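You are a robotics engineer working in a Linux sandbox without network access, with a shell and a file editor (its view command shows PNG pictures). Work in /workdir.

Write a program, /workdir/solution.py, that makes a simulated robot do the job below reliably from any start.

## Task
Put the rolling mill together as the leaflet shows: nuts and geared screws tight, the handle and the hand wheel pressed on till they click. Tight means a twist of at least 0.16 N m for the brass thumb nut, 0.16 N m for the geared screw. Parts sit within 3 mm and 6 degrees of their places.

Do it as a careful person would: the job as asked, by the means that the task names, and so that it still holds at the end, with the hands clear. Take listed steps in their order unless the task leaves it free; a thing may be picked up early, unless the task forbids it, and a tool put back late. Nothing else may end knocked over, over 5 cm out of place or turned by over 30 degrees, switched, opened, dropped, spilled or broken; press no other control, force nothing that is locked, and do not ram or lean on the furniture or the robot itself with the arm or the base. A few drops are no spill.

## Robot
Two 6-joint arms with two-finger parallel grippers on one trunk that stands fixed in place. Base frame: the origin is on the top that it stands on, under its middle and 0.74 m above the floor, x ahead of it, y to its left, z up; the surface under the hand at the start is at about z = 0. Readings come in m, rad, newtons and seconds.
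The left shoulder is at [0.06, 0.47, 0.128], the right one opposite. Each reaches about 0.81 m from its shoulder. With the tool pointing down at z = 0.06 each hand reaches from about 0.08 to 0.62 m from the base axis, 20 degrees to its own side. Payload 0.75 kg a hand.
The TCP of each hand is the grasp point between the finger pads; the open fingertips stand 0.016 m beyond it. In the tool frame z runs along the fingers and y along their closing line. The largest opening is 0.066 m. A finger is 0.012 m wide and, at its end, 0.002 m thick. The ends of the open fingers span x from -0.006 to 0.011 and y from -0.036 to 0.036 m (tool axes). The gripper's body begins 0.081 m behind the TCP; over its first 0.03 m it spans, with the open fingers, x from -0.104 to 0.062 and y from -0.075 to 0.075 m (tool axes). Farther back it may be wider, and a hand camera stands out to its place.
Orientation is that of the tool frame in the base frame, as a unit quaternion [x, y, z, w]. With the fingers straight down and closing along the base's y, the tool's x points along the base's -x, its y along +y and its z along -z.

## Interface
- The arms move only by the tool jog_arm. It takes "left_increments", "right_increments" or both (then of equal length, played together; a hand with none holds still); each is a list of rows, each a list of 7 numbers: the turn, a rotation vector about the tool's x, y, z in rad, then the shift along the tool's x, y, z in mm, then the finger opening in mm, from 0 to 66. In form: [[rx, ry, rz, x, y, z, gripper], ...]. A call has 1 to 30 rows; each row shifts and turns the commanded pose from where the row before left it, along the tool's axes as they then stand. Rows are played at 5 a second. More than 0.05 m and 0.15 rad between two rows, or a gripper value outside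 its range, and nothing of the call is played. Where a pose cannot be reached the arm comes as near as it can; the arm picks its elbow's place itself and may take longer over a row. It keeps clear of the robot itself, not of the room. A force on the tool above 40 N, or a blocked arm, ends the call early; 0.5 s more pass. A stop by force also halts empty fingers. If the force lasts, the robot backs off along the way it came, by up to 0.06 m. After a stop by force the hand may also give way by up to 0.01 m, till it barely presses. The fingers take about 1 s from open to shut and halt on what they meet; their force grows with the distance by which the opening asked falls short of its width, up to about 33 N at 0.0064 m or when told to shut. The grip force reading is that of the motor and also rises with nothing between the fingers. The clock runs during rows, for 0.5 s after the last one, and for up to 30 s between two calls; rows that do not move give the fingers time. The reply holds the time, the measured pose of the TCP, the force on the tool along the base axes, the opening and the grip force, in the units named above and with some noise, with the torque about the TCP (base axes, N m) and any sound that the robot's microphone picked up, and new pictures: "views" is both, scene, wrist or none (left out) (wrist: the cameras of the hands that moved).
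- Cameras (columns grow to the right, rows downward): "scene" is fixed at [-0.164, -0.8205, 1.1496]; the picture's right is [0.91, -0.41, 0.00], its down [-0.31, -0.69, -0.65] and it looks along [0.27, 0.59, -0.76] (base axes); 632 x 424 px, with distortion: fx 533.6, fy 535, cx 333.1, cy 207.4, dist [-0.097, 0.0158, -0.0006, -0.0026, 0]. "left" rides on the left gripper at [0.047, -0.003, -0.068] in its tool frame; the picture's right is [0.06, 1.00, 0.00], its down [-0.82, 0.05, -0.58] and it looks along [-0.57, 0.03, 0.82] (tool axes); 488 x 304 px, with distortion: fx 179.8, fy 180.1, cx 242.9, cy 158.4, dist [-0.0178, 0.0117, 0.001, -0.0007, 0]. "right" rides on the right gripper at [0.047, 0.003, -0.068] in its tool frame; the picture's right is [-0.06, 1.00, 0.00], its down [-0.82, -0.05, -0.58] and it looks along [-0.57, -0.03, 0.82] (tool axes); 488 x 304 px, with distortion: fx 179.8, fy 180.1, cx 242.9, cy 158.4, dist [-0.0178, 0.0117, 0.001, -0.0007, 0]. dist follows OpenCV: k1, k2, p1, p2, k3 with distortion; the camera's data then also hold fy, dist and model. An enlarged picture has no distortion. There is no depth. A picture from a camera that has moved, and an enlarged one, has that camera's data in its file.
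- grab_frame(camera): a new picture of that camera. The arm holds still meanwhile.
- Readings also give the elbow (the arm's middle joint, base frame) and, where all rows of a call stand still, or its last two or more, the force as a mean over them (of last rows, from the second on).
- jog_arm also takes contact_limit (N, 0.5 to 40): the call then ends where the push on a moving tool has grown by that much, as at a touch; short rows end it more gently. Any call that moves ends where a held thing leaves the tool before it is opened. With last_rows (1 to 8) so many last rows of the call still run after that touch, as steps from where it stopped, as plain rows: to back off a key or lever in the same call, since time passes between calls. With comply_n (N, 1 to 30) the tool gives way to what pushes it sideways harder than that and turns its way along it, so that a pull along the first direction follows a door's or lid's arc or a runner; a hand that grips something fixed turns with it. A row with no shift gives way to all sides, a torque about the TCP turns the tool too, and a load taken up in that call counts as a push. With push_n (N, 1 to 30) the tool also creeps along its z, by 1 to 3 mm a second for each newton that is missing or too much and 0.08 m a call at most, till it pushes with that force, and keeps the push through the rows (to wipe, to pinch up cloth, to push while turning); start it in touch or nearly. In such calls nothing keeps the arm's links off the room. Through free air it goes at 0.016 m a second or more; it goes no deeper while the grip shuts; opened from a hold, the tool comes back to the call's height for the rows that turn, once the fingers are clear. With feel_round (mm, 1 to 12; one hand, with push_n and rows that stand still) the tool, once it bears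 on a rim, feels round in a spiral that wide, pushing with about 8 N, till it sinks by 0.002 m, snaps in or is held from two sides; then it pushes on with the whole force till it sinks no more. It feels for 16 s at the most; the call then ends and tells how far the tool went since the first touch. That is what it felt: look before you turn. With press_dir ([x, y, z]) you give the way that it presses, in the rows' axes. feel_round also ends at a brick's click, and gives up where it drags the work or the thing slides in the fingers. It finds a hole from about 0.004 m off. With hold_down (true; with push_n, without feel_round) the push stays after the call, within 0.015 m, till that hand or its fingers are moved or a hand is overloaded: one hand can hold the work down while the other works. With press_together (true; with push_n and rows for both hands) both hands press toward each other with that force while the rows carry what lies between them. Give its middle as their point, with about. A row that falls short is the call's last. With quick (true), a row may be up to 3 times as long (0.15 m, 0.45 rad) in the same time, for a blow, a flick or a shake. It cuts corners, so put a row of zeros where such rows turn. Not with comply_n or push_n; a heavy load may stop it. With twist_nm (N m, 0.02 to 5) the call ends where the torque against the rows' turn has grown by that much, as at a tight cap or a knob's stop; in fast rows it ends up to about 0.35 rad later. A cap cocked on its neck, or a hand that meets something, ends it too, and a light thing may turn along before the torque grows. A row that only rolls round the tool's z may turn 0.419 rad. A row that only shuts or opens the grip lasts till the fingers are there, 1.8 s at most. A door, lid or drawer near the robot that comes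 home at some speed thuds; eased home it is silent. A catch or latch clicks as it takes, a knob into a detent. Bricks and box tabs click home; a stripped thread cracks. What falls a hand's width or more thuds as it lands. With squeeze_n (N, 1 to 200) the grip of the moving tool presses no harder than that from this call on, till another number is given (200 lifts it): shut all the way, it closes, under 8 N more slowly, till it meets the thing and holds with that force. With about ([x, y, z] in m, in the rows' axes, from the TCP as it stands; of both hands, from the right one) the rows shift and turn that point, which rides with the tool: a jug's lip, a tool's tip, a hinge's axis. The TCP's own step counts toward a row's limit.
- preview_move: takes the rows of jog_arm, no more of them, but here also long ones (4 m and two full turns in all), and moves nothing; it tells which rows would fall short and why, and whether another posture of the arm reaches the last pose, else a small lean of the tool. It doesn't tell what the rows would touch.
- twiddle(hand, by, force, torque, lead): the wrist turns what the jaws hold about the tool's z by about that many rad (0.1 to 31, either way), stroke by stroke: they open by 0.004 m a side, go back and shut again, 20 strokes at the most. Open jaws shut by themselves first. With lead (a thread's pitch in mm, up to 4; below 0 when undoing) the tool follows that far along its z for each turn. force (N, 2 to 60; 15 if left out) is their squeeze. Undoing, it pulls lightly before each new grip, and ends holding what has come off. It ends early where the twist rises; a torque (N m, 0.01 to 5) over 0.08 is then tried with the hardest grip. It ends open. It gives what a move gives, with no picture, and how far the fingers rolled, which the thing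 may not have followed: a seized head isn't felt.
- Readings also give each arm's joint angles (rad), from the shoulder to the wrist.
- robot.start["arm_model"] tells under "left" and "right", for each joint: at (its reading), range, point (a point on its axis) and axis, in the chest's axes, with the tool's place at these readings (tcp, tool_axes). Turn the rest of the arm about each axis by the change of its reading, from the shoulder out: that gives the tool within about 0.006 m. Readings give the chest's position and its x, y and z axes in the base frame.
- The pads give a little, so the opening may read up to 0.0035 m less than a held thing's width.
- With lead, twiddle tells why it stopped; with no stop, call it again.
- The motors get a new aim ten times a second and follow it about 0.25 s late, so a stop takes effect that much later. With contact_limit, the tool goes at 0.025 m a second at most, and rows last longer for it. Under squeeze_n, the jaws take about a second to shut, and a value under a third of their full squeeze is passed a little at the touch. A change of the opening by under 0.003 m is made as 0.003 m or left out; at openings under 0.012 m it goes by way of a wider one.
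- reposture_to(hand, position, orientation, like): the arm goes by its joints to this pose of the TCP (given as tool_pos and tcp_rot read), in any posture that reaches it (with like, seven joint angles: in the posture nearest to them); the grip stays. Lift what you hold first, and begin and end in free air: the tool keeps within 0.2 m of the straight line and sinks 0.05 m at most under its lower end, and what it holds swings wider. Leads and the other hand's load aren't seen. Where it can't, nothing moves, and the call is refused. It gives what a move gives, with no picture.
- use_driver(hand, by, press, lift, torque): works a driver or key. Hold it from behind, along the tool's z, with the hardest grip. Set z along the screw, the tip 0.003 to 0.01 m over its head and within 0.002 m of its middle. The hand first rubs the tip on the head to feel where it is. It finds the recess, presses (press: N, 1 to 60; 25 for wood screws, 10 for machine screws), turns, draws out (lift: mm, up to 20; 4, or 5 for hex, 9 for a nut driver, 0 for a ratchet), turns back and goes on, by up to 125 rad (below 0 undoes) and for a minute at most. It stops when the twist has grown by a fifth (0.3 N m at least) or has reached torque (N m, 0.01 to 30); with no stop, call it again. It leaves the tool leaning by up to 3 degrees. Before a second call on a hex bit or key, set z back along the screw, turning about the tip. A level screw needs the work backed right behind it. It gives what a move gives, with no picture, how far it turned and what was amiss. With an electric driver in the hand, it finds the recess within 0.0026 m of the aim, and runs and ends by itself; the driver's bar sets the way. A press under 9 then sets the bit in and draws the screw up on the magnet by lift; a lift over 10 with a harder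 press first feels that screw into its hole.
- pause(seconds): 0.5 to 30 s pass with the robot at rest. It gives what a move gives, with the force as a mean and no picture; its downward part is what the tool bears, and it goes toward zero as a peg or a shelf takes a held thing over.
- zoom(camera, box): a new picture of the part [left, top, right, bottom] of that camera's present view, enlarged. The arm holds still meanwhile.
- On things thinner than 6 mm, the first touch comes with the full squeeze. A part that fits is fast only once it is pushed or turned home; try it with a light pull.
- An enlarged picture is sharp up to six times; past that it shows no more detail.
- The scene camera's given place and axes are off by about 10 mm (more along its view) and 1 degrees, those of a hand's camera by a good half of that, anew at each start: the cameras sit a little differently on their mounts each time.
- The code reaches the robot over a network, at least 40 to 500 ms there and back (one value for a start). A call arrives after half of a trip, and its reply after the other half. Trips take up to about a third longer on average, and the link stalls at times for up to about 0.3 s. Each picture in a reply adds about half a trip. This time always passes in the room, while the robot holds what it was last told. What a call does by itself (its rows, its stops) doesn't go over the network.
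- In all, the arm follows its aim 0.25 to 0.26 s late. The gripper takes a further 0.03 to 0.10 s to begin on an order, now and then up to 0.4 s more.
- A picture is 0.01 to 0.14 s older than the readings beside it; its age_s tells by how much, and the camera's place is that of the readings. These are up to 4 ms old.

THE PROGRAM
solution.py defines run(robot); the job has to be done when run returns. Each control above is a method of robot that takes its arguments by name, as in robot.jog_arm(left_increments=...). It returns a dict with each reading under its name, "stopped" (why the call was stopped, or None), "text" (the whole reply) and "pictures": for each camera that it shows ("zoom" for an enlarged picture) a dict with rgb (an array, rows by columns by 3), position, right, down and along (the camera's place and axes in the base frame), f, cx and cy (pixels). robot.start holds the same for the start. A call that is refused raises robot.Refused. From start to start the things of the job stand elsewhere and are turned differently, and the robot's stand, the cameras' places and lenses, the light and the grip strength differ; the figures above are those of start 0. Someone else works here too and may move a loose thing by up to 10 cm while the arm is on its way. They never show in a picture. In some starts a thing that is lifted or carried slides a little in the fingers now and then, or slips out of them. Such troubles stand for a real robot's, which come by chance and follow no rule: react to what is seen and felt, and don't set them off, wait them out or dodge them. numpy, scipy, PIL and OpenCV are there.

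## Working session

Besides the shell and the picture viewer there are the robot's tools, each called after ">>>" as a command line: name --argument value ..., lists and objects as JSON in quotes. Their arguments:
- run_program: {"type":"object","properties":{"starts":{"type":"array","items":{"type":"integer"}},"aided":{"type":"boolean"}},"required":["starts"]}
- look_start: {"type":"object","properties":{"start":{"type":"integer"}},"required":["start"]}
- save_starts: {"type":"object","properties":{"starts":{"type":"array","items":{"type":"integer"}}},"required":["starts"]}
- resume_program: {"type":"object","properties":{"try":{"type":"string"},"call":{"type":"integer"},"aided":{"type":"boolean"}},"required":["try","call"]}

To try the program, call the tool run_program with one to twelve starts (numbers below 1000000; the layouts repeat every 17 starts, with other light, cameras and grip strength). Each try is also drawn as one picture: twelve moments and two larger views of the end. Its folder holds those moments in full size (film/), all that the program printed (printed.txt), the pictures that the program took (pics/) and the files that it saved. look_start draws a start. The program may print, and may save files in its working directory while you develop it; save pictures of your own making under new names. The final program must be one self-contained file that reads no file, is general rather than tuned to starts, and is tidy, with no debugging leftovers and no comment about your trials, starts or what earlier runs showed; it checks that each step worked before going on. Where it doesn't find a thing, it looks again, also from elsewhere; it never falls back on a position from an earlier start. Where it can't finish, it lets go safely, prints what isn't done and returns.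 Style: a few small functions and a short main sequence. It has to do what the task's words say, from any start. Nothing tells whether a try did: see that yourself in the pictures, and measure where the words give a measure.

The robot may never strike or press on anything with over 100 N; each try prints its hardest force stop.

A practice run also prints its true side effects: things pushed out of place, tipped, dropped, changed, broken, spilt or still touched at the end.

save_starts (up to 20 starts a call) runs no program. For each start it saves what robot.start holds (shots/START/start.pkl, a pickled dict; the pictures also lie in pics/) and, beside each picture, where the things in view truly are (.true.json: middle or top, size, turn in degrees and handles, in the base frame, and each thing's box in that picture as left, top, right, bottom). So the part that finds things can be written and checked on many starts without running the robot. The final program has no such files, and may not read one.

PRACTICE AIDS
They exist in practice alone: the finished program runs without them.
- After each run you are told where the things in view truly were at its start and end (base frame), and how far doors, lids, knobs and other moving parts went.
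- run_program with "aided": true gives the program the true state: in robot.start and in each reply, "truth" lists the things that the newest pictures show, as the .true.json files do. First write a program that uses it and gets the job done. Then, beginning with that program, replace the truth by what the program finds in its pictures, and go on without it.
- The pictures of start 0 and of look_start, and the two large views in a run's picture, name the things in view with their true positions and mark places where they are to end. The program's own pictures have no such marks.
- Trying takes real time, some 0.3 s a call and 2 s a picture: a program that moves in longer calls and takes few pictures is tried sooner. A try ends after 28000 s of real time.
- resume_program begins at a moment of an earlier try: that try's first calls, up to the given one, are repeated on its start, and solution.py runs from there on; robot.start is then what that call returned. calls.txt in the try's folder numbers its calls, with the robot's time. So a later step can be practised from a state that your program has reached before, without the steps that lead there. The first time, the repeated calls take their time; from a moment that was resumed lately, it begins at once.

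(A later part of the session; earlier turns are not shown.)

```bash
cd /workdir/dev; cat parts.py kinds.py arm.py
```

```text
# ---------------------------------------------------------------- the parts, each in the mill's axes with its foot at z = 0

BOARD = 9.0


def frame_shape():
    s = Shape(2.0)
    s.box((-94.7, 94.7), (-54.7, 54.7), (5.3, 13))
    for a in (-1, 1):
        s.box((a * 39.6, a * 56.4), (-17.4, 17.4), (13, 32.3))
        s.box((a * 39.6, a * 56.4), (17.4, 34.6), (13, 116.5))
        s.box((a * 39.6, a * 56.4), (-17.4, -34.6), (13, 116.5))
        s.box((a * 8.9, a * 12.4), (-54.6, -29.8), (13, 26.6))
        s.box((-8.9, 8.9), (a * 8.9 - 42.2, a * 12.4 - 42.2), (13, 26.6))
    s.drop_seams()
    for a in (-1, 1):
        s.rod(2.95, (116.5, 145), at=(a * 48, a * 26, 0))
        s.rod(2.9, (116.5, 131), at=(a * 48, -a * 26, 0))
        s.rod(2.6, (13, 25.8), at=(-75, a * 31.2, 0))
    return s


def block_shape(height, groove_below, groove_above):
    s = Shape()
    s.box((-14.6, 14.6), (-16.4, 16.4), (7.6 * groove_below, height - 7.6 * groove_above), edges=False)
    for a in (-1, 1):
        s.box((-14.6, 14.6), (a * 7.6, a * 16.4), (0, height), edges=False)
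        half = [(-14.6, 22), (-9.65, 22), (-9.65, 16.4), (9.65, 16.4), (9.65, 22), (14.6, 22)]
        for z, groove, arc in ((0, groove_below, (0, 180)), (height, groove_above, (180, 360))):
            s.path(*[(x, a * y, z) for x, y in [(-14.6, 7.6 * groove), *half, (14.6, 7.6 * groove)]])
            if groove:
                s.path((-14.6, a * 7.6, z), (14.6, a * 7.6, z))
                s.ring(np.array([a * 14.6, 0, z]), 7.6, 0, arc)
        for x, y in half:
            s.path((x, a * y, 0), (x, a * y, height))
        for b in (-1, 1):
            s.box((b * 9.65, b * 14.6), (a * 7.6, a * 22), (0, height), edges=False)
    return s


def guard_shape():
    s = Shape(2.0)
    s.box((-9.5, -7), (-22, 22), (0, 97))
    s.box((-7, 9.5), (-19.5, 19.5), (94.5, 97))
    for a in (-1, 1):
        s.box((-7, 9.5), (a * 19.5, a * 22), (0, 97))
        s.box((-9.5, 9.5), (a * 22, a * 40), (0, 2))
    s.drop_seams()
    for a in (-1, 1):
        s.ring(np.array([0, a * 31.2, 2]), 3.8)
    return s


def table_shape():
    s = Shape()
    s.box((-8, 8), (-8, 8), (0, 55))
    s.box((-26.8, 26.8), (-22, 22), (55, 59))
    for a in (-1, 1):
        s.box((a * 24, a * 26.8), (-22, 22), (59, 66))
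    s.drop_seams()
    return s


def bridge_shape():
    s = Shape(2.0)
    s.box((-62, 62), (-37, 37), (0, 9.7))
    s.rod(8.05, (9.7, 31.7))
    s.rod(5, (31.7, 40.6))
    for a in (-1, 1):
        for y, radius in ((-26, 3.45), (0, 5.3), (26, 3.45)):
            s.ring(np.array([a * 48, y, 9.7]), radius)
    return s


def round_shape(*rods, hole=0.0, cog=None, pitch=1.0):
    """Rods (radius, from, to) along z, with a hole through them; cog is (teeth, root, tip, from, to)."""
    s = Shape(pitch)
    for radius, *span in rods:
        s.rod(radius, span)
    if cog:
        teeth, root, tip, *span = cog
        s.rod(root, span, edges=False)
        t = (np.arange(teeth)[:, None] + [-0.38, -0.13, 0.13, 0.38]).ravel() * 2 * np.pi / teeth
        r = np.tile([root, tip, tip, root], teeth)
        for level in span:
            corners = np.c_[r * np.cos(t), r * np.sin(t), np.full(len(t), level)]
            s.path(*corners, corners[0])
    for level in (s.points[:, 2].min(), s.points[:, 2].max()) if hole else ():
        s.ring(Z * level, hole)
    return s


def roller_shape(*ends):
    return round_shape((16.6, -76.7, -65.6), (7, -65.6, -32), (16, -32, 32), *ends, pitch=1.5)


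def handle_shape():
    s = round_shape((8.5, 0, 25.5))
    s.ring(np.zeros(3), 4.2)
    for a in (-1, 1):
        s.rod(5.9, (a * 6, a * 35.8), 0, at=(0, 0, 19))
    return s


def board_shape(*boxes):
    s = Shape(3.0)
    s.box((-135, 135), (-135, 135), (0, BOARD))
    for x, y, top in boxes:
        s.box(x, y, (BOARD, top))
    return s


def leaflet_shape():
    s, up = Shape(4.0), np.array([0.497, 0, 0.868])
    s.hull([up * h + [x, y, 2] for h in (0, 320) for x in (0, 5) for y in (-212, 212)])
    s.box((5, 170), (-212, 212), (0, 4), edges=False)
    for line in ([(-212, 320), (-212, 0), (212, 0), (212, 320), (-212, 320)], [(-207, 95), (207, 95)],
                 *[[(y, 8), (y, 92)] for y in (-67, 69, 135.5)]):
        s.path(*[up * h + [0, y, 2] for y, h in line])
    return s


def robot_shape():
    """The trunk and the feet of both arms."""
    s = Shape(6.0)
    s.rod(56, (0, 45))
    s.rod(32, (45, 260))
    for y in (-470, 470):
        s.rod(105, (0, 20), at=(60, y, 0))
        s.rod(63, (20, 80), at=(60, y, 0))
        s.rod(42, (80, 170), at=(60, y, 0))
    return s


@functools.lru_cache(None)
def finger_shape(opening, edges=True):
    """Both fingers in the tool's axes, with the edges that the hand's camera sees against the background."""
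    s = Shape(1.0)
    for a in (-1, 1):
        def corner(h, near, outer):
            y = opening / 2 + (1.64 + 0.451 * min(h, 50) if outer else 0.1 * h - 0.08)
            return np.array([9.0 + 0.2 * h if near else -0.93 - 0.356 * h, a * y, 16 - h])
        s.hull([corner(h, near, outer) for h in (0, 50, 66) for near in (0, 1) for outer in (0, 1)])
        if edges:
            s.path(corner(34, 0, 0), corner(0, 0, 0), corner(0, 1, 0))
            s.path(corner(0, 1, 1), corner(30, 1, 1))
    return s


@functools.lru_cache(None)
def hand_shape(opening):
    """The whole hand in the tool's axes, for keeping it clear of things."""
    s = Shape(3.0)
    s.solids = list(finger_shape(opening, edges=False).solids)
    for a in (-1, 1):
        s.box((-25, 25), (a * (opening / 2 + 6), a * (opening / 2 + 25)), (-81, -50))
        for x, y in itertools.product(((-1, -0.356), (9, 0.2)), ((0, 0.1), (1.7, 0.451))):
            s.path(*[(x[0] + x[1] * h, a * (opening / 2 + y[0] + y[1] * min(h, 50)), 16 - h) for h in (-1.5, 50, 66)])
    s.pitch = 7.0
    s.box((-25, 25), (-75, 75), (-111, -81))
    s.box((-104, -25), (-22, 22), (-140, -92))
    s.box((35, 62), (-13, 13), (-111, -55))
    s.box((-32, 32), (-38, 38), (-230, -111))
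    return s


# ---------------------------------------------------------------- the kinds of things

class Kind:
    """`turn` is the turn about z, in degrees, that leaves it looking the same (0: any), `downs` are the directions
    in which it may rest on a top, the usual one first, and `rough` is its look from afar."""

    def __init__(self, name, shape, colour, turn, downs=(-Z,), count=1, rough=None, flips=False):
        self.name, self.shape, self.colour, self.turn, self.count = name, shape, colour, turn, count
        self.look, self.rough, self.cog, self.flips = shape, rough or shape, rough is not None, flips
        self.rests = [self.grounded(pose(turn=Rotation.align_vectors([-Z], [down])[0].as_matrix())) for down in downs]

    def grounded(self, T):
        """The pose, shifted so that the thing stands on z = 0 with its middle over the origin."""
        return shift(*-apply(T, self.shape.ball[0])[:2], -apply(T, self.shape.points)[:, 2].min()) @ T

    def headings(self, rest, step):
        """The turns about the vertical that look different in this rest."""
        upright, level = abs(rest[2, 2]) > 0.999, abs(rest[2, 2]) < 0.01
        return np.arange(0, (self.turn or step) if upright else 180 if level and self.flips else 360, step)


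class Thing:
    def __init__(self, kind, where):
        self.kind, self.pose, self.seat, self.grip = kind, where, None, None
        self.share, self.evidence, self.sure = 0.0, 0.0, False

    @property
    def middle(self):
        return apply(self.pose, self.kind.shape.ball[0])


FRAME = Kind('frame', frame_shape(), 'blue', 360)
ROBOT = Kind('robot', robot_shape(), 'black', 360)
LEAFLET = Kind('leaflet', leaflet_shape(), None, 360)
SHORT = Kind('short bearing', block_shape(22, False, True), 'brass', 180, (-Z, X, Y, Z), 2)
TALL = Kind('tall bearing', block_shape(35, True, True), 'brass', 180, (-Z, X, Y), 2, flips=True)
BLACK = Kind('pressure block', block_shape(18, True, False), 'black', 180, (-Z, X, Y, Z), 2)
PLAIN = Kind('plain roller', roller_shape((7, 32, 70), (4.9, 70, 88.5)), 'steel', 0, (X,))
GROOVED = Kind('grooved roller', roller_shape((7, 32, 64)), 'steel', 0, (X,))
TABLE = Kind('feed table', table_shape(), 'steel', 180, (-Z, (0, 0.97, -0.25), (0.95, 0, -0.32), Z))
GUARD = Kind('gear guard', guard_shape(), 'brass', 360, (-Z, X, -X))
BRIDGE = Kind('bridge', bridge_shape(), 'red', 180)
WASHER = Kind('washer', round_shape((9, 0, 2), hole=3.9), 'steel', 0, count=2, flips=True)
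NUT = Kind('thumb nut', round_shape((8, 0, 3), (10.8, 3, 14), hole=3.1), 'brass', 0, (-Z, X, Z), 2)
SCREW = Kind('geared screw', round_shape((4.8, 0, 20), (7.6, 20, 41), cog=(24, 21.2, 23.5, 41, 52)), 'black', 0,
             (-Z, (0.91, 0, -0.42), Z), 2, rough=round_shape((4.8, 0, 20), (7.6, 20, 41), (22.4, 41, 52)))
GEAR = Kind('brass gear', round_shape((8.6, 11, 19), (3.9, 19, 29), cog=(24, 21.2, 23.5, 0, 11)), 'brass', 0,
            (-Z, (0.7, 0, 0.72)), rough=round_shape((22.4, 0, 11), (8.6, 11, 19), (3.9, 19, 29)))
HANDLE = Kind('handle', handle_shape(), 'black', 180, (Y, -Z, Z))
WHEEL = Kind('hand wheel', round_shape((9.6, 0, 10.3), (28.5, 10.3, 21.6), hole=5.2), 'black', 0, (X, Z, (0.48, 0, -0.88)))
PARTS = (SHORT, PLAIN, TALL, GROOVED, BLACK, TABLE, GUARD, BRIDGE, WASHER, NUT, SCREW, GEAR, HANDLE, WHEEL)

ROLLER_BOARD = Kind('roller board', board_shape(*[((x + a * 7, x + a * 14.2), (y - 5.7, y + 5.7), 32) for x in (39, 101)
                                                  for y in (-48, 48) for a in (-1, 1)]), None, 360)
PARTS_BOARD = Kind('parts board', board_shape(
    ((-124.8, -49.8), (11.6, 19), 16.8), ((-88.5, -81.5), (-38.2, -31.2), 17), ((-14, 14), (-15, 110.4), 30.6),
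    ((76, 101), (-100.7, -75.5), 23), ((-111.5, -61.3), (-107.7, -102.3), 16.5), ((-111.5, -61.3), (-90, -84.6), 16.5)), None, 360)

# where the boards' holders may carry a part
HOLDERS = [(ROLLER_BOARD, PLAIN, shift(39, 0, 32) @ spin(X, 90)), (ROLLER_BOARD, GROOVED, shift(101, 0, 32) @ spin(X, 90)),
           (PARTS_BOARD, WASHER, shift(-108.4, 15.3, 16.8)), (PARTS_BOARD, WASHER, shift(-66.2, 15.3, 16.8)),
           (PARTS_BOARD, SCREW, shift(0, 7.2, 11.5)), (PARTS_BOARD, SCREW, shift(0, 88.4, 11.5)),
           (PARTS_BOARD, WHEEL, shift(-86.4, -80.2, 37.3) @ spin(X, 90))]
for board in (ROLLER_BOARD, PARTS_BOARD):
    board.look = board.rough = Shape().add(board.shape, np.eye(4))
    for holder, part, place in HOLDERS:
        if holder is board and part is not SCREW:
            board.rough.add(part.rough, place)


# ---------------------------------------------------------------- moving an arm

MOUNTS = {1: nudge(np.r_[47, -3, -68, np.radians([-28.05, -26.41, 83.61])]),
          -1: nudge(np.r_[47, 3, -68, np.radians([-26.82, -28.51, 90.24])])}
DOWN = pose(turn=np.diag([-1.0, 1.0, -1.0]))
STRETCH, OPEN = 597.0, 66.0
HAND_CORNERS = np.array([[x, y, z, 1] for x, z, reach in ((-104, -92, 22), (62, -55, 13), (-25, -81, 75), (25, -81, 75), (0, -260, 45))
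                         for y in (-reach, reach)], float)


class Mishap(Exception):
    """Something did not go as planned."""


class Arm:
    """One arm. `q` are the joint readings; `errors` are its joint offsets and the step that its camera is off by."""

    def __init__(self, robot, name):
        self.robot, self.name, self.side = robot, name, 1 if name == 'left' else -1
        self.errors, self.opening, self.held, self.parked = np.zeros(12), OPEN, None, False
        self.band, self.slack = np.array([2.7, 9.5, 6.2, 2.7, 3, 3.2]) / 1000, np.zeros(6)
        self.note(robot.start)

    def note(self, reply):
        """Take in the readings of a reply; the tool's pose is read more finely than the joints are."""
        get = lambda key: np.array(reply[f'{self.name}_{key}'], float)
        q = get('joint angles')[[0, 1, 3, 4, 5, 6]]
        read = pose(1000 * get('tool_pos'), Rotation.from_quat(get('tcp_rot')).as_matrix())
        weight = np.array([12, 12, 12, 1500, 1500, 1500.0])
        J = weight[:, None] * jacobian(q, self.side)
        self.q = q + np.linalg.solve(J.T @ J + 1000 ** 2 * np.eye(6), J.T @ (weight * step_of(inv(forward(q, self.side)[0]) @ read)))
        self.force, self.width, self.reply = get('ft_force'), 1000 * float(get('grip_width')), reply
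        return reply

    @property
    def tool(self):
        return forward(self.q + self.errors[:6], self.side)[0]

    @property
    def mount(self):
        return MOUNTS[self.side] @ nudge(self.errors[6:])

    @property
    def camera(self):
        return self.tool @ self.mount

    def joints(self, T):
        return backward(T, self.side)[0] - self.errors[:6]

    def reaches(self, T):
        """Whether the arm can take these poses, clear of its limits and without leaning far out backwards."""
        q, far = backward(T, self.side)
        q = q - self.errors[:6]
        behind = -300 * np.sin(q[..., 1])
        return ((q > LOW) & (q < HIGH)).all(-1) & (far < STRETCH) & (q[..., 4] > 0.25) & (np.abs(q[..., 0]) < 2.0) & \
            (np.abs(q[..., 3]) < 2.0) & (behind * np.sin(q[..., 0]) * self.side < 115) & (behind < 200)

    def effort(self, T):
        """A cost of these poses: for leaning, for stretching and for twisting the wrist."""
        q, far = backward(T, self.side)
        cost = (np.arccos(np.clip(-T[..., 2, 2], -1, 1)) / 0.6) ** 2 + (np.maximum(far - 570, 0) / 25) ** 2 + (q[..., 5] / 2.6) ** 4
        return np.where(self.reaches(T), cost + 0.3 * q[..., 3] ** 2, np.inf)

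    def eased(self, T):
        """The pose, leaned about the tool point in the arm's own plane as little as it takes to reach it."""
        across = np.cross(Z, unit((T[:3, 3] - shoulder(self.side)) * [1, 1, 0]))
        leans = np.array(sorted(np.arange(-60, 61, 3), key=abs))
        poses = np.tile(T, (len(leans), 1, 1))
        poses[:, :3, :3] = Rotation.from_rotvec(np.outer(np.radians(leans), across)).as_matrix() @ T[:3, :3]
        return poses[self.reaches(poses).argmax()]

    def aim(self, q):
        """The command under which the soft joints rest at q, with their sag and their friction."""
        T, elbow = forward(q, self.side)
        wrist, elbow = T[:3, 3] - HAND * T[:3, 2] - shoulder(self.side), elbow - shoulder(self.side)
        out = unit(wrist * [1, 1, 0]) * 1e-6
        return forward(q + self.slack - [0, (30 * wrist + 24 * elbow) @ out, 29 * (wrist - elbow) @ out, 0, 0, 0], self.side)[0]

    def rows(self, path):
        rows, last, aim = [], self.q, self.aim(self.q)
        for q in path:
            self.slack = np.clip(self.slack + 10 * (q - last), -self.band, self.band)
            step = step_of(inv(aim) @ self.aim(q))
            parts = int(max(np.linalg.norm(step[:3]) / 48, np.linalg.norm(step[3:]) / 0.145)) + 1
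            for k in range(parts):
                back = nudge(step * k / parts)[:3, :3].T
                rows.append([*step[3:] / parts, *back @ step[:3] / parts])
            last, aim = q, self.aim(q)
        return rows

    def jog(self, rows, **options):
        """Play rows of turns and shifts; gives the reason of a stop, or None."""
        rows = [[float(v) for v in row] + [float(self.opening)] for row in rows]
        for first in range(0, len(rows), 30):
            self.note(self.robot.jog_arm(**{self.name + '_increments': rows[first:first + 30]}, **options))
            if self.held and self.width < self.hold - 4:
                raise Mishap(f'the {self.held.kind.name} slipped out of the fingers')
            if self.reply['stopped']:
                return self.reply['stopped']
        return None

    def follow(self, path, rest=0, **options):
        stopped = self.jog(self.rows(path) + [np.zeros(6)] * rest, **options)
        self.slack = np.clip(self.slack + path[-1] - self.q, -self.band, self.band)
        return stopped

    def line(self, goal, pace=25.0, start=None):
        """Joint angles, row by row, along a straight line that begins and ends gently."""
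        start = self.tool if start is None else start
        turn = Rotation.from_matrix(start[:3, :3].T @ goal[:3, :3]).as_rotvec()
        n = int(max(np.linalg.norm(goal[:3, 3] - start[:3, 3]) / pace, np.linalg.norm(turn) / 0.1) * 1.4) + 2
        return self.joints(np.array([pose(start[:3, 3] + s * (goal[:3, 3] - start[:3, 3]), start[:3, :3] @ cv2.Rodrigues(s * turn)[0])
                                     for s in gently(n)]))

    def go(self, goal, within=2.0, tries=2, pace=25.0, **options):
        """Move in a straight line, and again while the arm rests too far off; gives the reason of a stop."""
        for _ in range(tries):
            stopped = self.follow(self.line(goal, pace), rest=1, **options)
            if stopped or self.off(goal) < within:
                break
        return stopped

    def off(self, goal):
        step = step_of(inv(goal) @ self.tool)
        return np.linalg.norm(step * [1, 1, 0.5, 40, 40, 40])

    def sweep(self, start, goal, pace=40.0):
        """Joint angles, row by row, with all joints turning evenly."""
        a, b = self.joints(start), self.joints(goal)
        n = int(max(np.abs((b - a)[:3]).max() * 450 / pace, np.abs(b - a).max() / 0.2, angle_between(start, goal) / 7.5) * 1.2) + 3
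        return a + np.outer(gently(n), b - a)

    def grip(self, opening, rest=1, **options):
        self.opening = opening
        return self.jog([np.zeros(6)] * rest, **options)

    def zoom(self, box):
        """An enlarged picture of at least the box (left, top, right, bottom) in the camera's pixels."""
        half = np.clip(max(box[2] - box[0], (box[3] - box[1]) * 488 / 304) / 2, 41, 243) * np.array([1, 304 / 488])
        middle = np.clip([(box[0] + box[2]) / 2, (box[1] + box[3]) / 2], half, [488, 304] - half)
        reply = self.robot.zoom(camera=self.name, box=[int(round(v)) for v in (*middle - half, *middle + half)])
        return View(reply['pictures']['zoom'], self)

    def zoom_on(self, points, margin=8):
        """An enlarged picture that holds these points, given in the camera's axes."""
        pixels = np.clip([243, 158] + 180 * points[:, :2] / np.maximum(points[:, 2:], 20), 0, [488, 304])
        return self.zoom([*pixels.min(0) - margin, *pixels.max(0) + margin])

    def fingers(self):
        """The fingers as a thing that may hide others from the camera."""
        return finger_shape(self.width, edges=False), inv(self.mount)


def gently(n):
    """n shares of a way, the last being 1, with small steps at both ends."""
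    steps = np.minimum(np.minimum(np.arange(n) + 0.7, np.arange(n)[::-1] + 0.4), 2.5)
    return np.cumsum(steps) / steps.sum()


def angle_between(A, B):
    return np.degrees(np.linalg.norm(step_of(inv(A) @ B)[3:]))
```

```bash
cd /workdir/dev; cat calib.py survey.py sight.py e7.py
```

```text
# ---------------------------------------------------------------- calibration on the fingers and on the mill's frame

def spread(mm, degrees):
    """The covariance of a step; each argument is one number or three."""
    return np.diag(np.r_[np.broadcast_to(mm, 3), np.radians(np.broadcast_to(degrees, 3))] ** 2.0)


def carry(covariance, T):
    """The covariance of a step that is given in other axes, which stand at T in the present ones."""
    A = np.zeros((6, 6))
    A[:3, :3] = A[3:, 3:] = T[:3, :3]
    A[:3, 3:] = np.cross(T[:3, 3], T[:3, :3], axis=0)
    return A @ covariance @ A.T


class Calibration:
    """A Kalman filter over both arms' errors and the frame's place (x, y, heading)."""

    def __init__(self, arms):
        self.arms, self.state = arms, np.zeros(27)
        arm = np.r_[np.radians([1.5, 0.8, 0.8, 3, 2, 3.5]), 5, 5, 9, np.radians([0.6, 0.6, 0.6])]
        self.covariance = np.diag(np.r_[arm, arm, 100, 100, 1] ** 2)

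    def block(self, arm):
        return slice(0, 12) if arm.side == 1 else slice(12, 24)

    @property
    def frame(self):
        return shift(*self.state[24:26]) @ spin(Z, np.degrees(self.state[26]))

    def predict(self, arm, state, on_frame):
        """How the camera would see the frame, or else the hand."""
        errors = state[self.block(arm)]
        seen = inv(MOUNTS[arm.side] @ nudge(errors[6:]))
        if on_frame:
            seen = seen @ inv(forward(arm.q + errors[:6], arm.side)[0]) @ shift(*state[24:26]) @ spin(Z, np.degrees(state[26]))
        return seen

    def slope(self, arm, state, on_frame):
        back = inv(self.predict(arm, state, on_frame))
        D = np.array([back @ self.predict(arm, state + 1e-5 * e, on_frame) for e in np.eye(27)])
        return np.c_[D[:, :3, 3], D[:, 2, 1], D[:, 0, 2], D[:, 1, 0]].T / 1e-5

    def expect(self, arm, on_frame):
        """The pose in which the camera should see it, and the covariance of that."""
        seen, H = self.predict(arm, self.state, on_frame), self.slope(arm, self.state, on_frame)
        return seen, H @ self.covariance @ H.T + self.noise(seen, on_frame)

    def noise(self, seen, on_frame):
        return carry(spread(0.5, 0.12) if on_frame else spread(0.1, 0.03), inv(seen))

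    def learn(self, arm, seen, info, on_frame):
        noise = np.linalg.inv(2 * info + 1e-6 * np.eye(6)) + self.noise(seen, on_frame)
        state = self.state
        for _ in range(3):
            H = self.slope(arm, state, on_frame)
            gain = self.covariance @ H.T @ np.linalg.inv(H @ self.covariance @ H.T + noise)
            state = self.state + gain @ (step_of(inv(self.predict(arm, state, on_frame)) @ seen) + H @ (state - self.state))
        self.state, self.covariance = state, self.covariance - gain @ H @ self.covariance
        for each in self.arms:
            each.errors = state[self.block(each)]


def match(view, shape, poses, reach, others=(), scale=None):
    """Slide the shape over the picture from each of the poses; (score, pose) for each, the best first."""
    found = []
    for seen in poses:
        points, tangents = view.edges(shape, seen, others, most=80)
        if len(points) >= 12:
            scale = scale or max(1, int(np.ptp(view.project(apply(seen, points)), axis=0).max() / 55))
            found.append(view.slide(points, tangents, seen, reach, scale))
    return sorted(found, key=lambda each: -each[0])


def calibrate_camera(calibration, arm):
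    """Find where the camera sits from pictures of the fingers at two openings."""
    for opening in (OPEN, 30.0):
        arm.grip(opening, rest=2)
        view, fingers = arm.zoom([124, 76, 364, 226]), finger_shape(arm.width)
        fingers.solids = []
        seen, covariance = calibration.expect(arm, False)
        poses = [shift(z=z) @ seen for z in range(-24, 25, 3)] if opening == OPEN else [seen]
        fits = [view.fit(fingers, start, covariance, reaches=(12, 8, 4, 2.5), prior=seen)
                for _, start in match(view, fingers, poses, 90 if opening == OPEN else 6, scale=3)[:4]]
        seen, info, share = max(fits, key=lambda fit: fit[2])
        if share > 0.5:
            calibration.learn(arm, seen, info, False)
    arm.opening = OPEN


def look_poses(arm, point, distance, headings=range(-180, 180, 15), slopes=(0, 15, 30, 45), row=75):
    """Reachable tool poses from which the point shows above the fingers, the view leaning by one of the slopes."""
    ray = arm.mount[:3, :3] @ unit([0, (row - 158) / 180, 1])
    hand = spin(Y, np.degrees(np.arctan2(-ray[0], ray[2]))) @ pose(-arm.mount[:3, 3] - distance * ray)
    poses = np.array([pose(point) @ spin(Z, heading) @ spin(Y, -slope) @ DOWN @ hand for slope in slopes for heading in headings])
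    return poses[arm.reaches(poses)]


# ---------------------------------------------------------------- finding things in pictures from above

class Survey:
    """The edges of several pictures, laid over each other at any height above the table. Rows run along x."""
    CORNER, CELL, SIZE = np.array([-60.0, -640.0]), 2.0, (400, 640)

    def __init__(self, views, hiding):
        self.layers, self.levels = [], {}
        for view in views:
            ground = apply(inv(view.camera), self.grid(2))
            pixels = view.project(ground).astype(np.float32)
            flat = View(dict(rgb=cv2.remap(view.rgb, pixels, None, cv2.INTER_LINEAR, borderMode=cv2.BORDER_REFLECT), f=1, cx=0, cy=0))
            coarse = apply(inv(view.camera), self.grid(0.25))
            free = view.shows(coarse)
            for shape, seen in view.blockers(hiding):
                free[free] = ~shape.hides(apply(inv(seen), coarse[free]), inv(seen)[:3, 3])
            free = cv2.resize(cv2.erode(free.astype(np.float32), np.ones((3, 3))), self.SIZE[::-1])
            maps = np.dstack([*flat.edge_maps(2, floor=40.0), np.ones(self.SIZE)]) * free[..., None]
            self.layers.append((view.camera[:3, 3], np.split((255 * maps).astype(np.uint8), 3, axis=2)))

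    def grid(self, fine=1):
        """Points of the table top, `fine` of them to a cell."""
        x, y = (self.CORNER[k] + (np.arange(int(self.SIZE[k] * fine)) + 0.5) * self.CELL / fine for k in (0, 1))
        return np.dstack(np.broadcast_arrays(x[:, None], y[None, :], 0.0))

    def level(self, z):
        if z not in self.levels:
            total = np.zeros((*self.SIZE, 9), np.uint16)
            for eye, maps in self.layers:
                k, (row, column) = 1 - z / eye[2], (eye[:2] - self.CORNER) / self.CELL - 0.5
                M = np.array([[k, 0, column * (1 - k)], [0, k, row * (1 - k)]])
                total += np.dstack([cv2.warpAffine(np.ascontiguousarray(part), M, self.SIZE[::-1]) for part in maps])
            count = total[..., 8:] / np.float32(255)
            self.levels[z] = np.ascontiguousarray(np.moveaxis(((total[..., :8] + 4) / (count + 0.15)).astype(np.uint8), 2, 0))
        return self.levels[z]

    def score(self, points, tangents):
        """For each cell, how well these edges are met when they are shifted there."""
        total, (n, m) = np.zeros(self.SIZE, np.uint16), self.SIZE
        ways = np.round(np.arctan2(tangents[:, 1], -tangents[:, 0]) * 8 / np.pi).astype(int) % 8
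        for (i, j, z), way in zip(np.round(points / [self.CELL, self.CELL, 4]).astype(int), ways):
            total[max(0, -i):n - max(0, i), max(0, -j):m - max(0, j)] += \
                self.level(4 * z)[way, max(0, i):n - max(0, -i), max(0, j):m - max(0, -j)]
        return total / np.float32(255 * len(points))

    def propose(self, kind, rest, count, free, step=10, raised=None, most=60):
        """The likeliest poses of a kind in one rest, over the free cells; `raised` marks those on a board."""
        shape, eye = kind.rough, 5000 * rest[2, :3]
        points, tangents = shape.outline(eye)
        keep = np.flatnonzero(~shape.hides(points, eye) & (shape.depth(points + 2.5 * rest[2, :3]) < -0.4) &
                              (np.abs(tangents @ rest[2, :3]) < 0.6) & (apply(rest, points)[:, 2] < 120))
        keep = keep[np.linspace(0, len(keep) - 1, min(most, len(keep))).astype(int)]
        best, which, poses = np.zeros(self.SIZE, np.float32), np.zeros(self.SIZE, np.uint16), []
        for heading, z in itertools.product(kind.headings(rest, step), (0,) if raised is None else (0, BOARD)):
            poses.append(shift(z=z) @ spin(Z, heading) @ rest)
            score = self.score(apply(poses[-1], points[keep]), tangents[keep] @ poses[-1][:3, :3].T)
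            better = (score > best) if raised is None else (score > best) & (raised == (z > 0))
            np.copyto(best, score, where=better)
            np.copyto(which, len(poses) - 1, where=better)
        best *= free
        apart = 13 if kind in PARTS else 101
        peaks = np.argwhere((best == cv2.dilate(best, np.ones((apart, apart)))) & (best > 0.15))
        peaks = peaks[np.argsort(-best[tuple(peaks.T)])[:count]]
        return [shift(*self.CORNER + (np.array([i, j]) + 0.5) * self.CELL) @ poses[which[i, j]] for i, j in peaks]


def lying(kind, T, mm, degrees):
    """The covariance, in the thing's axes, of a pose that is this unsure along and about the table's axes."""
    return carry(spread(mm, degrees), inv(T) @ pose(apply(T, kind.shape.ball[0])))


def weigh(kind, T, covariance, views, hiding, most=3):
    """Fit a thing to the views that show it best. It keeps the share of its edges that were met, and the evidence."""
    thing, shown = Thing(kind, T), []
    for view in views:
        seen = inv(view.camera) @ T
        if view.shows(apply(seen, kind.shape.skin[::4])).mean() > 0.2:
            others = view.blockers(hiding)
            shown.append((len(view.edges(kind.look, seen, others, 5000)[0]) * kind.look.pitch + 1, view, seen, others))
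    shown = sorted(shown, key=lambda each: -each[0])[:most]
    if any(view.has_colour(kind, seen, others) for _, view, seen, others in shown):
        stiff, pull, shares = np.linalg.inv(covariance), np.zeros(6), []
        for _, view, seen, others in shown:
            got, info, share = view.fit(kind.look, seen, covariance, others, reaches=(6, 3.5, 2.5))
            weight = share ** 2 * np.linalg.inv(np.linalg.inv(info + 1e-6 * np.eye(6)) + lying(kind, T, 1.0, 0.4))
            stiff, pull = stiff + weight, pull + weight @ step_of(inv(seen) @ got)
            shares.append(share)
        thing.pose = T @ nudge(np.linalg.solve(stiff, pull))
        thing.share = np.average(shares, weights=[each[0] ** 2 for each in shown])
        thing.evidence = (thing.share - 0.35) * np.sqrt(shown[0][0])
    return thing


def on_board(boards, points):
    return np.any([(np.abs(apply(inv(board.pose), points)[..., :2]) < 135).all(-1) for board in boards], axis=0)


def settled(kind, T, boards):
    """(pose, covariance) for the ways in which a thing may rest about there: flat, or leaning on a board's edge."""
    middle = apply(T, kind.shape.ball[0])
    flat = shift(z=BOARD * on_board(boards, middle) - apply(T, kind.shape.points)[:, 2].min()) @ T
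    ways = [(flat, lying(kind, flat, (3, 3, 0.8), (1, 1, 6)))]
    for board in boards:
        local = apply(inv(board.pose), middle)
        axis = int(abs(local[1]) > abs(local[0]))
        if -4 < abs(local[axis]) - 135 < 0.8 * kind.shape.ball[1] and abs(local[1 - axis]) < 150:
            along = np.cross(Z, board.pose[:3, axis] * np.sign(local[axis]))
            for lean in (12, 20, 28):
                T = pose(middle) @ spin(along, lean) @ pose(-middle) @ flat
                T = shift(z=-apply(T, kind.shape.points)[:, 2].min()) @ T
                ways.append((T, lying(kind, T, (3, 3, 1.5), (4, 4, 6))))
    return [(T @ spin(Z, phase), covariance) for T, covariance in ways for phase in ((0, 5, 10) if kind.cog else (0,))]


def clash(part, other):
    """Whether a part would take up the same room as another thing."""
    T, shape = inv(other.pose) @ part.pose, part.kind.shape
    return other.kind.shape.depth(apply(T, 0.7 * shape.skin + 0.3 * shape.ball[0])).max() > 0.5 or other.kind.shape.gap(shape, T) < -4


def find_fixtures(views, frame):
    """The two boards and the leaflet."""
    survey, found = Survey(views, [frame]), []
    for kind in (ROLLER_BOARD, PARTS_BOARD, LEAFLET):
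        poses = survey.propose(kind, kind.rests[0], 4, np.abs(survey.grid()[..., 1]) < 520, step=1.5, most=200)
        found.append(max((weigh(kind, T, lying(kind, T, (3, 3, 0.5), (0.3, 0.3, 1.5)), views, [frame], 5) for T in poses),
                         key=lambda thing: thing.evidence))
    return found


def find_parts(views, wanted, known, boards):
    """Find as many of the wanted parts (a list of kinds) as show among the known things."""
    tall = [thing for thing in known if thing.kind in (FRAME, LEAFLET, GUARD, ROBOT)]
    survey, wanted, found = Survey(views, tall), list(wanted), []
    raised, free = on_board(boards, survey.grid()), np.ones(survey.SIZE, np.uint8)

    def take(candidates, solid):
        for thing in sorted(candidates, key=lambda each: -each.evidence):
            if thing.share > 0.42 and thing.kind in wanted and not any(clash(thing, other) for other in solid + found):
                wanted.remove(thing.kind)
                found.append(thing)

    take([weigh(kind, board.pose @ place, lying(kind, board.pose @ place, (2, 2, 1), 2), views, tall) for board in boards
          for holder, kind, place in HOLDERS if holder is board.kind and kind in wanted], [t for t in known if t not in boards])
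    for family in ([BRIDGE], [GUARD], [PLAIN, GROOVED], [SHORT, TALL, GEAR], [BLACK, SCREW, HANDLE, WHEEL], [TABLE], [NUT], [WASHER]):
        for thing in known + found:
            if thing.kind in PARTS:
                cells = (apply(thing.pose, thing.kind.shape.skin)[:, :2] - survey.CORNER) / survey.CELL
                cv2.fillConvexPoly(free, cv2.convexHull(cells[:, ::-1].astype(np.int32)), 0)
        candidates = []
        for kind in (kind for kind in family if kind in wanted):
            for usual, rest in zip([1, 0, 0, 0], kind.rests):
                poses = (T for T in survey.propose(kind, rest, 30, free, raised=raised)
                         if any(view.has_colour(kind, inv(view.camera) @ T, view.blockers(tall)) for view in views))
                for T in itertools.islice(poses, 5 if usual else 3):
                    for twin in (SHORT, TALL) if kind in (SHORT, TALL) and usual else (kind,):
                        for way in settled(twin, T, boards):
                            candidates.append(weigh(twin, *way, views, tall))
                            candidates[-1].evidence *= 1 if usual else 0.75
        take(candidates, known)
    return found


# ---------------------------------------------------------------- close looks

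def track(view, kind, seen, covariance, others, reach):
    """Fit a thing that should show at about `seen`, give or take `reach` mm: (pose, information, share of edges met)."""
    pixels = view.f * reach / np.linalg.norm(apply(seen, kind.look.ball[0]))
    poses = [seen @ spin(Z, phase) for phase in ((-5, 0, 5) if kind.cog else (0,))]
    starts = poses + [start for _, start in match(view, kind.look, poses, min(pixels, 120), others)[:2]]
    got, info, share = max((view.fit(kind.look, start, covariance, others, (10, 6, 4, 2.5), unspun(kind, start, seen, True))
                            for start in starts), key=lambda fit: fit[2])
    return unspun(kind, got, seen), info, share


def unspun(kind, T, like, back=False):
    """A round thing's pose T, turned about its axis to match another pose; with `back`, that one turned to match T."""
    R = inv(T) @ like
    turn = 0 if kind.turn else np.degrees(np.arctan2(R[1, 0] - R[0, 1], R[0, 0] + R[1, 1]))
    return like @ spin(Z, -turn) if back else T @ spin(Z, turn)


def recognise(view, kinds, believed, hiding, boards, reach=22.0):
    """The best account of what lies where a thing is believed to be, over these kinds and all their rests."""
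    camera, others, middle = view.camera, view.blockers(hiding), believed.middle
    seen = track(view, believed.kind, inv(camera) @ believed.pose, lying(believed.kind, believed.pose, 3, 3), others, 10)[0]
    things = [appraise(view, believed.kind, camera @ seen, lying(believed.kind, believed.pose, 3, 3), others)]
    things = [thing for thing in things if view.has_colour(thing.kind, seen, others)]
    for kind in kinds:
        for usual, rest in zip([1, 0, 0, 0], kind.rests):
            ways = [settled(kind, shift(*middle[:2]) @ spin(Z, heading) @ rest, boards)[0][0] for heading in kind.headings(rest, 12)]
            pixels = view.f * reach / np.linalg.norm(middle - camera[:3, 3])
            for _, seen in match(view, kind.rough, [inv(camera) @ T for T in ways], pixels, others)[:3 if usual else 2]:
                wanted, ray = apply(ways[0], kind.shape.ball[0]), apply(camera @ seen, kind.shape.ball[0]) - camera[:3, 3]
                T = shift(*camera[:3, 3] + ray * (wanted[2] - camera[2, 3]) / ray[2] - wanted) @ nearest(ways, camera @ seen)
                for T, covariance in settled(kind, T, boards):
                    if view.has_colour(kind, inv(camera) @ T, others):
                        things.append(appraise(view, kind, T, covariance + lying(kind, T, (1, 1, 2.5), (1, 1, 4)), others))
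                        things[-1].evidence *= 1 if usual else 0.85
    return max(things, key=lambda thing: thing.evidence, default=None)


def nearest(poses, T):
    return min(poses, key=lambda each: angle_between(each, T))


def appraise(view, kind, T, covariance, others):
    seen, _, share = view.fit(kind.look, inv(view.camera) @ T, covariance, others, (14, 9, 6, 4, 2.5))
    thing = Thing(kind, view.camera @ seen)
    thing.share, thing.evidence = share, (share - 0.3) * (len(view.edges(kind.look, seen, others, 5000)[0]) * kind.look.pitch) ** 0.35
    return thing


FRAME=frame_shape()
def clear(arm,T,F):
    H=hand_shape(66)
    g=apply(T,H.skin)[:,2].min()-110
    if F is not None: g=min(g,H.gap(FRAME,inv(T)@F,60)-20)
    P=apply(T,H.skin); m=P[:,0]>500
    if m.any(): g=min(g,P[m,2].min()-290)
    return g
def travel(arm,goal,F=None):
    for level in (0,260,320,380):
        up=lambda T: arm.eased(shift(z=max(0,level-T[2,3]))@T) if level>T[2,3] else None
        way=[T for T in (arm.tool,up(arm.tool),up(goal),goal) if T is not None]
        path=np.vstack([arm.sweep(a,b) for a,b in zip(way[:-1],way[1:])])
        c=[clear(arm,T,F) for T in forward(path+arm.errors[:6],arm.side)[0]]
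        if min(c)>min(0,c[0]-2,c[-1]-2): break
    arm.follow(path,rest=1)
    e=step_of(inv(goal)@arm.tool)
    say('   went',level,len(path),(e[:3]).round(1),np.degrees(e[3:]).round(1))
def blue(view):
    c=cv2.GaussianBlur(view.rgb.astype(np.float32),(0,0),1.5)+8
    c=np.log(c); b=c[...,2]-c[...,0]
    m=(b>np.median(b)+0.45).astype(np.uint8)
    n,lab,st,cen=cv2.connectedComponentsWithStats(cv2.morphologyEx(m,cv2.MORPH_CLOSE,np.ones((5,5))))
    return cen[1+st[1:,4].argmax()]
def frame_look(cal,arm):
    seen,cov=cal.expect(arm,True)
    view=arm.zoom_on(apply(seen,FRAME.skin),12)
    sd=np.sqrt(np.diag(carry(cov,seen)))
    axis=unit(apply(seen,FRAME.ball[0]))
    roll=min(12,3*np.degrees(np.sqrt(cov[5,5])))
    poses=[spin(axis,r)@seen for r in np.linspace(-roll,roll,1+2*int(roll/1.5))]
    found=match(view,FRAME,poses,view.f*0.16,[arm.fingers()])
    fits=[view.fit(FRAME,s,cov,[arm.fingers()],reaches=(12,8,4,2.5),prior=seen) for _,s in found[:3]]
    got,info,share=max(fits,key=lambda f:f[2])
    e=step_of(inv(got)@seen)
    say(arm.name,'frame share',round(share,2),'score',round(found[0][0],2),'innov',e[:3].round(1),np.degrees(e[3:]).round(2))
    LOG[-1]['seen']=got
    if share>0.4: cal.learn(arm,got,info,True)
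def run(robot):
  try:
    arms=L,R=Arm(robot,'left'),Arm(robot,'right')
    cal=Calibration(arms)
    park={a.side:look_poses(a,(260,400*a.side,0),365,headings=(0,),slopes=(0,-10,10))[0] for a in arms}
    for a in arms:
        travel(a,park[a.side]); TAG[0]='fing'; calibrate_camera(cal,a); say(a.name,'mount',a.errors[6:9].round(1),np.degrees(a.errors[9:]).round(2))
    F=None
    for a in arms:
        for y in ((400,150) if a is L else (-370,-120)):
            for x in ((140,320,500) if abs(y)>300 else (500,140,320)):
                travel(a,look_poses(a,(x,y,0),365,headings=(0,),slopes=(0,5,10,-10,15,20,25,30,35,40))[0],F)
                TAG[0]='survey'; view=a.zoom([108,0,380,169])
        travel(a,look_poses(a,(300,20,50),340,headings=(0,-30*a.side,-60*a.side),slopes=(10,20,30,40))[0],F)
        if F is None:
            TAG[0]='find'; view=a.zoom([108,0,380,169])
            C=a.camera; ray=C[:3,:3]@np.r_[(blue(view)-view.centre)/view.f,1]; p=C[:3,3]+ray*(30-C[2,3])/ray[2]
            found=match(view,FRAME,[inv(C)@shift(p[0],p[1])@spin(Z,yaw) for yaw in range(0,360,4)],30,[a.fingers()],scale=2)
            fits=[view.fit(FRAME,s,spread(10,3),[a.fingers()]) for _,s in found[:8]]
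            say('find',p.round(),[(round(s,2),round(f[2],2),int(np.degrees(np.arctan2((C@f[0])[1,0],(C@f[0])[0,0])))) for (s,_),f in zip(found,fits)])
            got,info,share=max(fits,key=lambda f:f[2]); T=C@got
            cal.state[24:]=T[0,3],T[1,3],np.arctan2(T[1,0],T[0,0])
            cal.learn(a,got,info,True)
        TAG[0]='cal'; frame_look(cal,a); F=cal.frame
        done=[a.q]
        for k in range(4):
            P=look_poses(a,apply(F,(0,0,60)),270,slopes=(10,25,40),row=85)
            P=[T for T in P if clear(a,T,F)>0 and abs(a.joints(T)[5])<2.2]
            Q=a.joints(np.array(P))
            far=np.min([np.linalg.norm((Q-q)*[2,1,1,1,1.5,.6],axis=1) for q in done],axis=0)
            travel(a,P[far.argmax()],F); done.append(a.q); frame_look(cal,a); F=cal.frame
        say(a.name,'offsets',np.degrees(a.errors[:6]).round(2),'sd',np.degrees(np.sqrt(np.diag(cal.covariance)[cal.block(a)][:6])).round(2),'mount',a.errors[6:9].round(1),np.degrees(a.errors[9:]).round(2))
        travel(a,park[a.side],F)
    say('frame',cal.state[24:26],np.degrees(cal.state[26]))
    for a,pts in ((L,[(380,310,20)]),(R,[(270,-250,20),(400,-250,20)])):
        for p in pts:
            for sl in ((0,-10,10),(35,25)):
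                P=look_poses(a,p,260,headings=(0,) if sl[0]==0 else (-60*a.side,-30*a.side,0,60*a.side),slopes=sl,row=85)
                P=[T for T in P if clear(a,T,F)>0]
                if len(P): travel(a,P[0],F); TAG[0]='board'; a.zoom([136,10,352,145])
        travel(a,park[a.side],F)
  finally:
    dump(state=cal.state,cov=cal.covariance)
```

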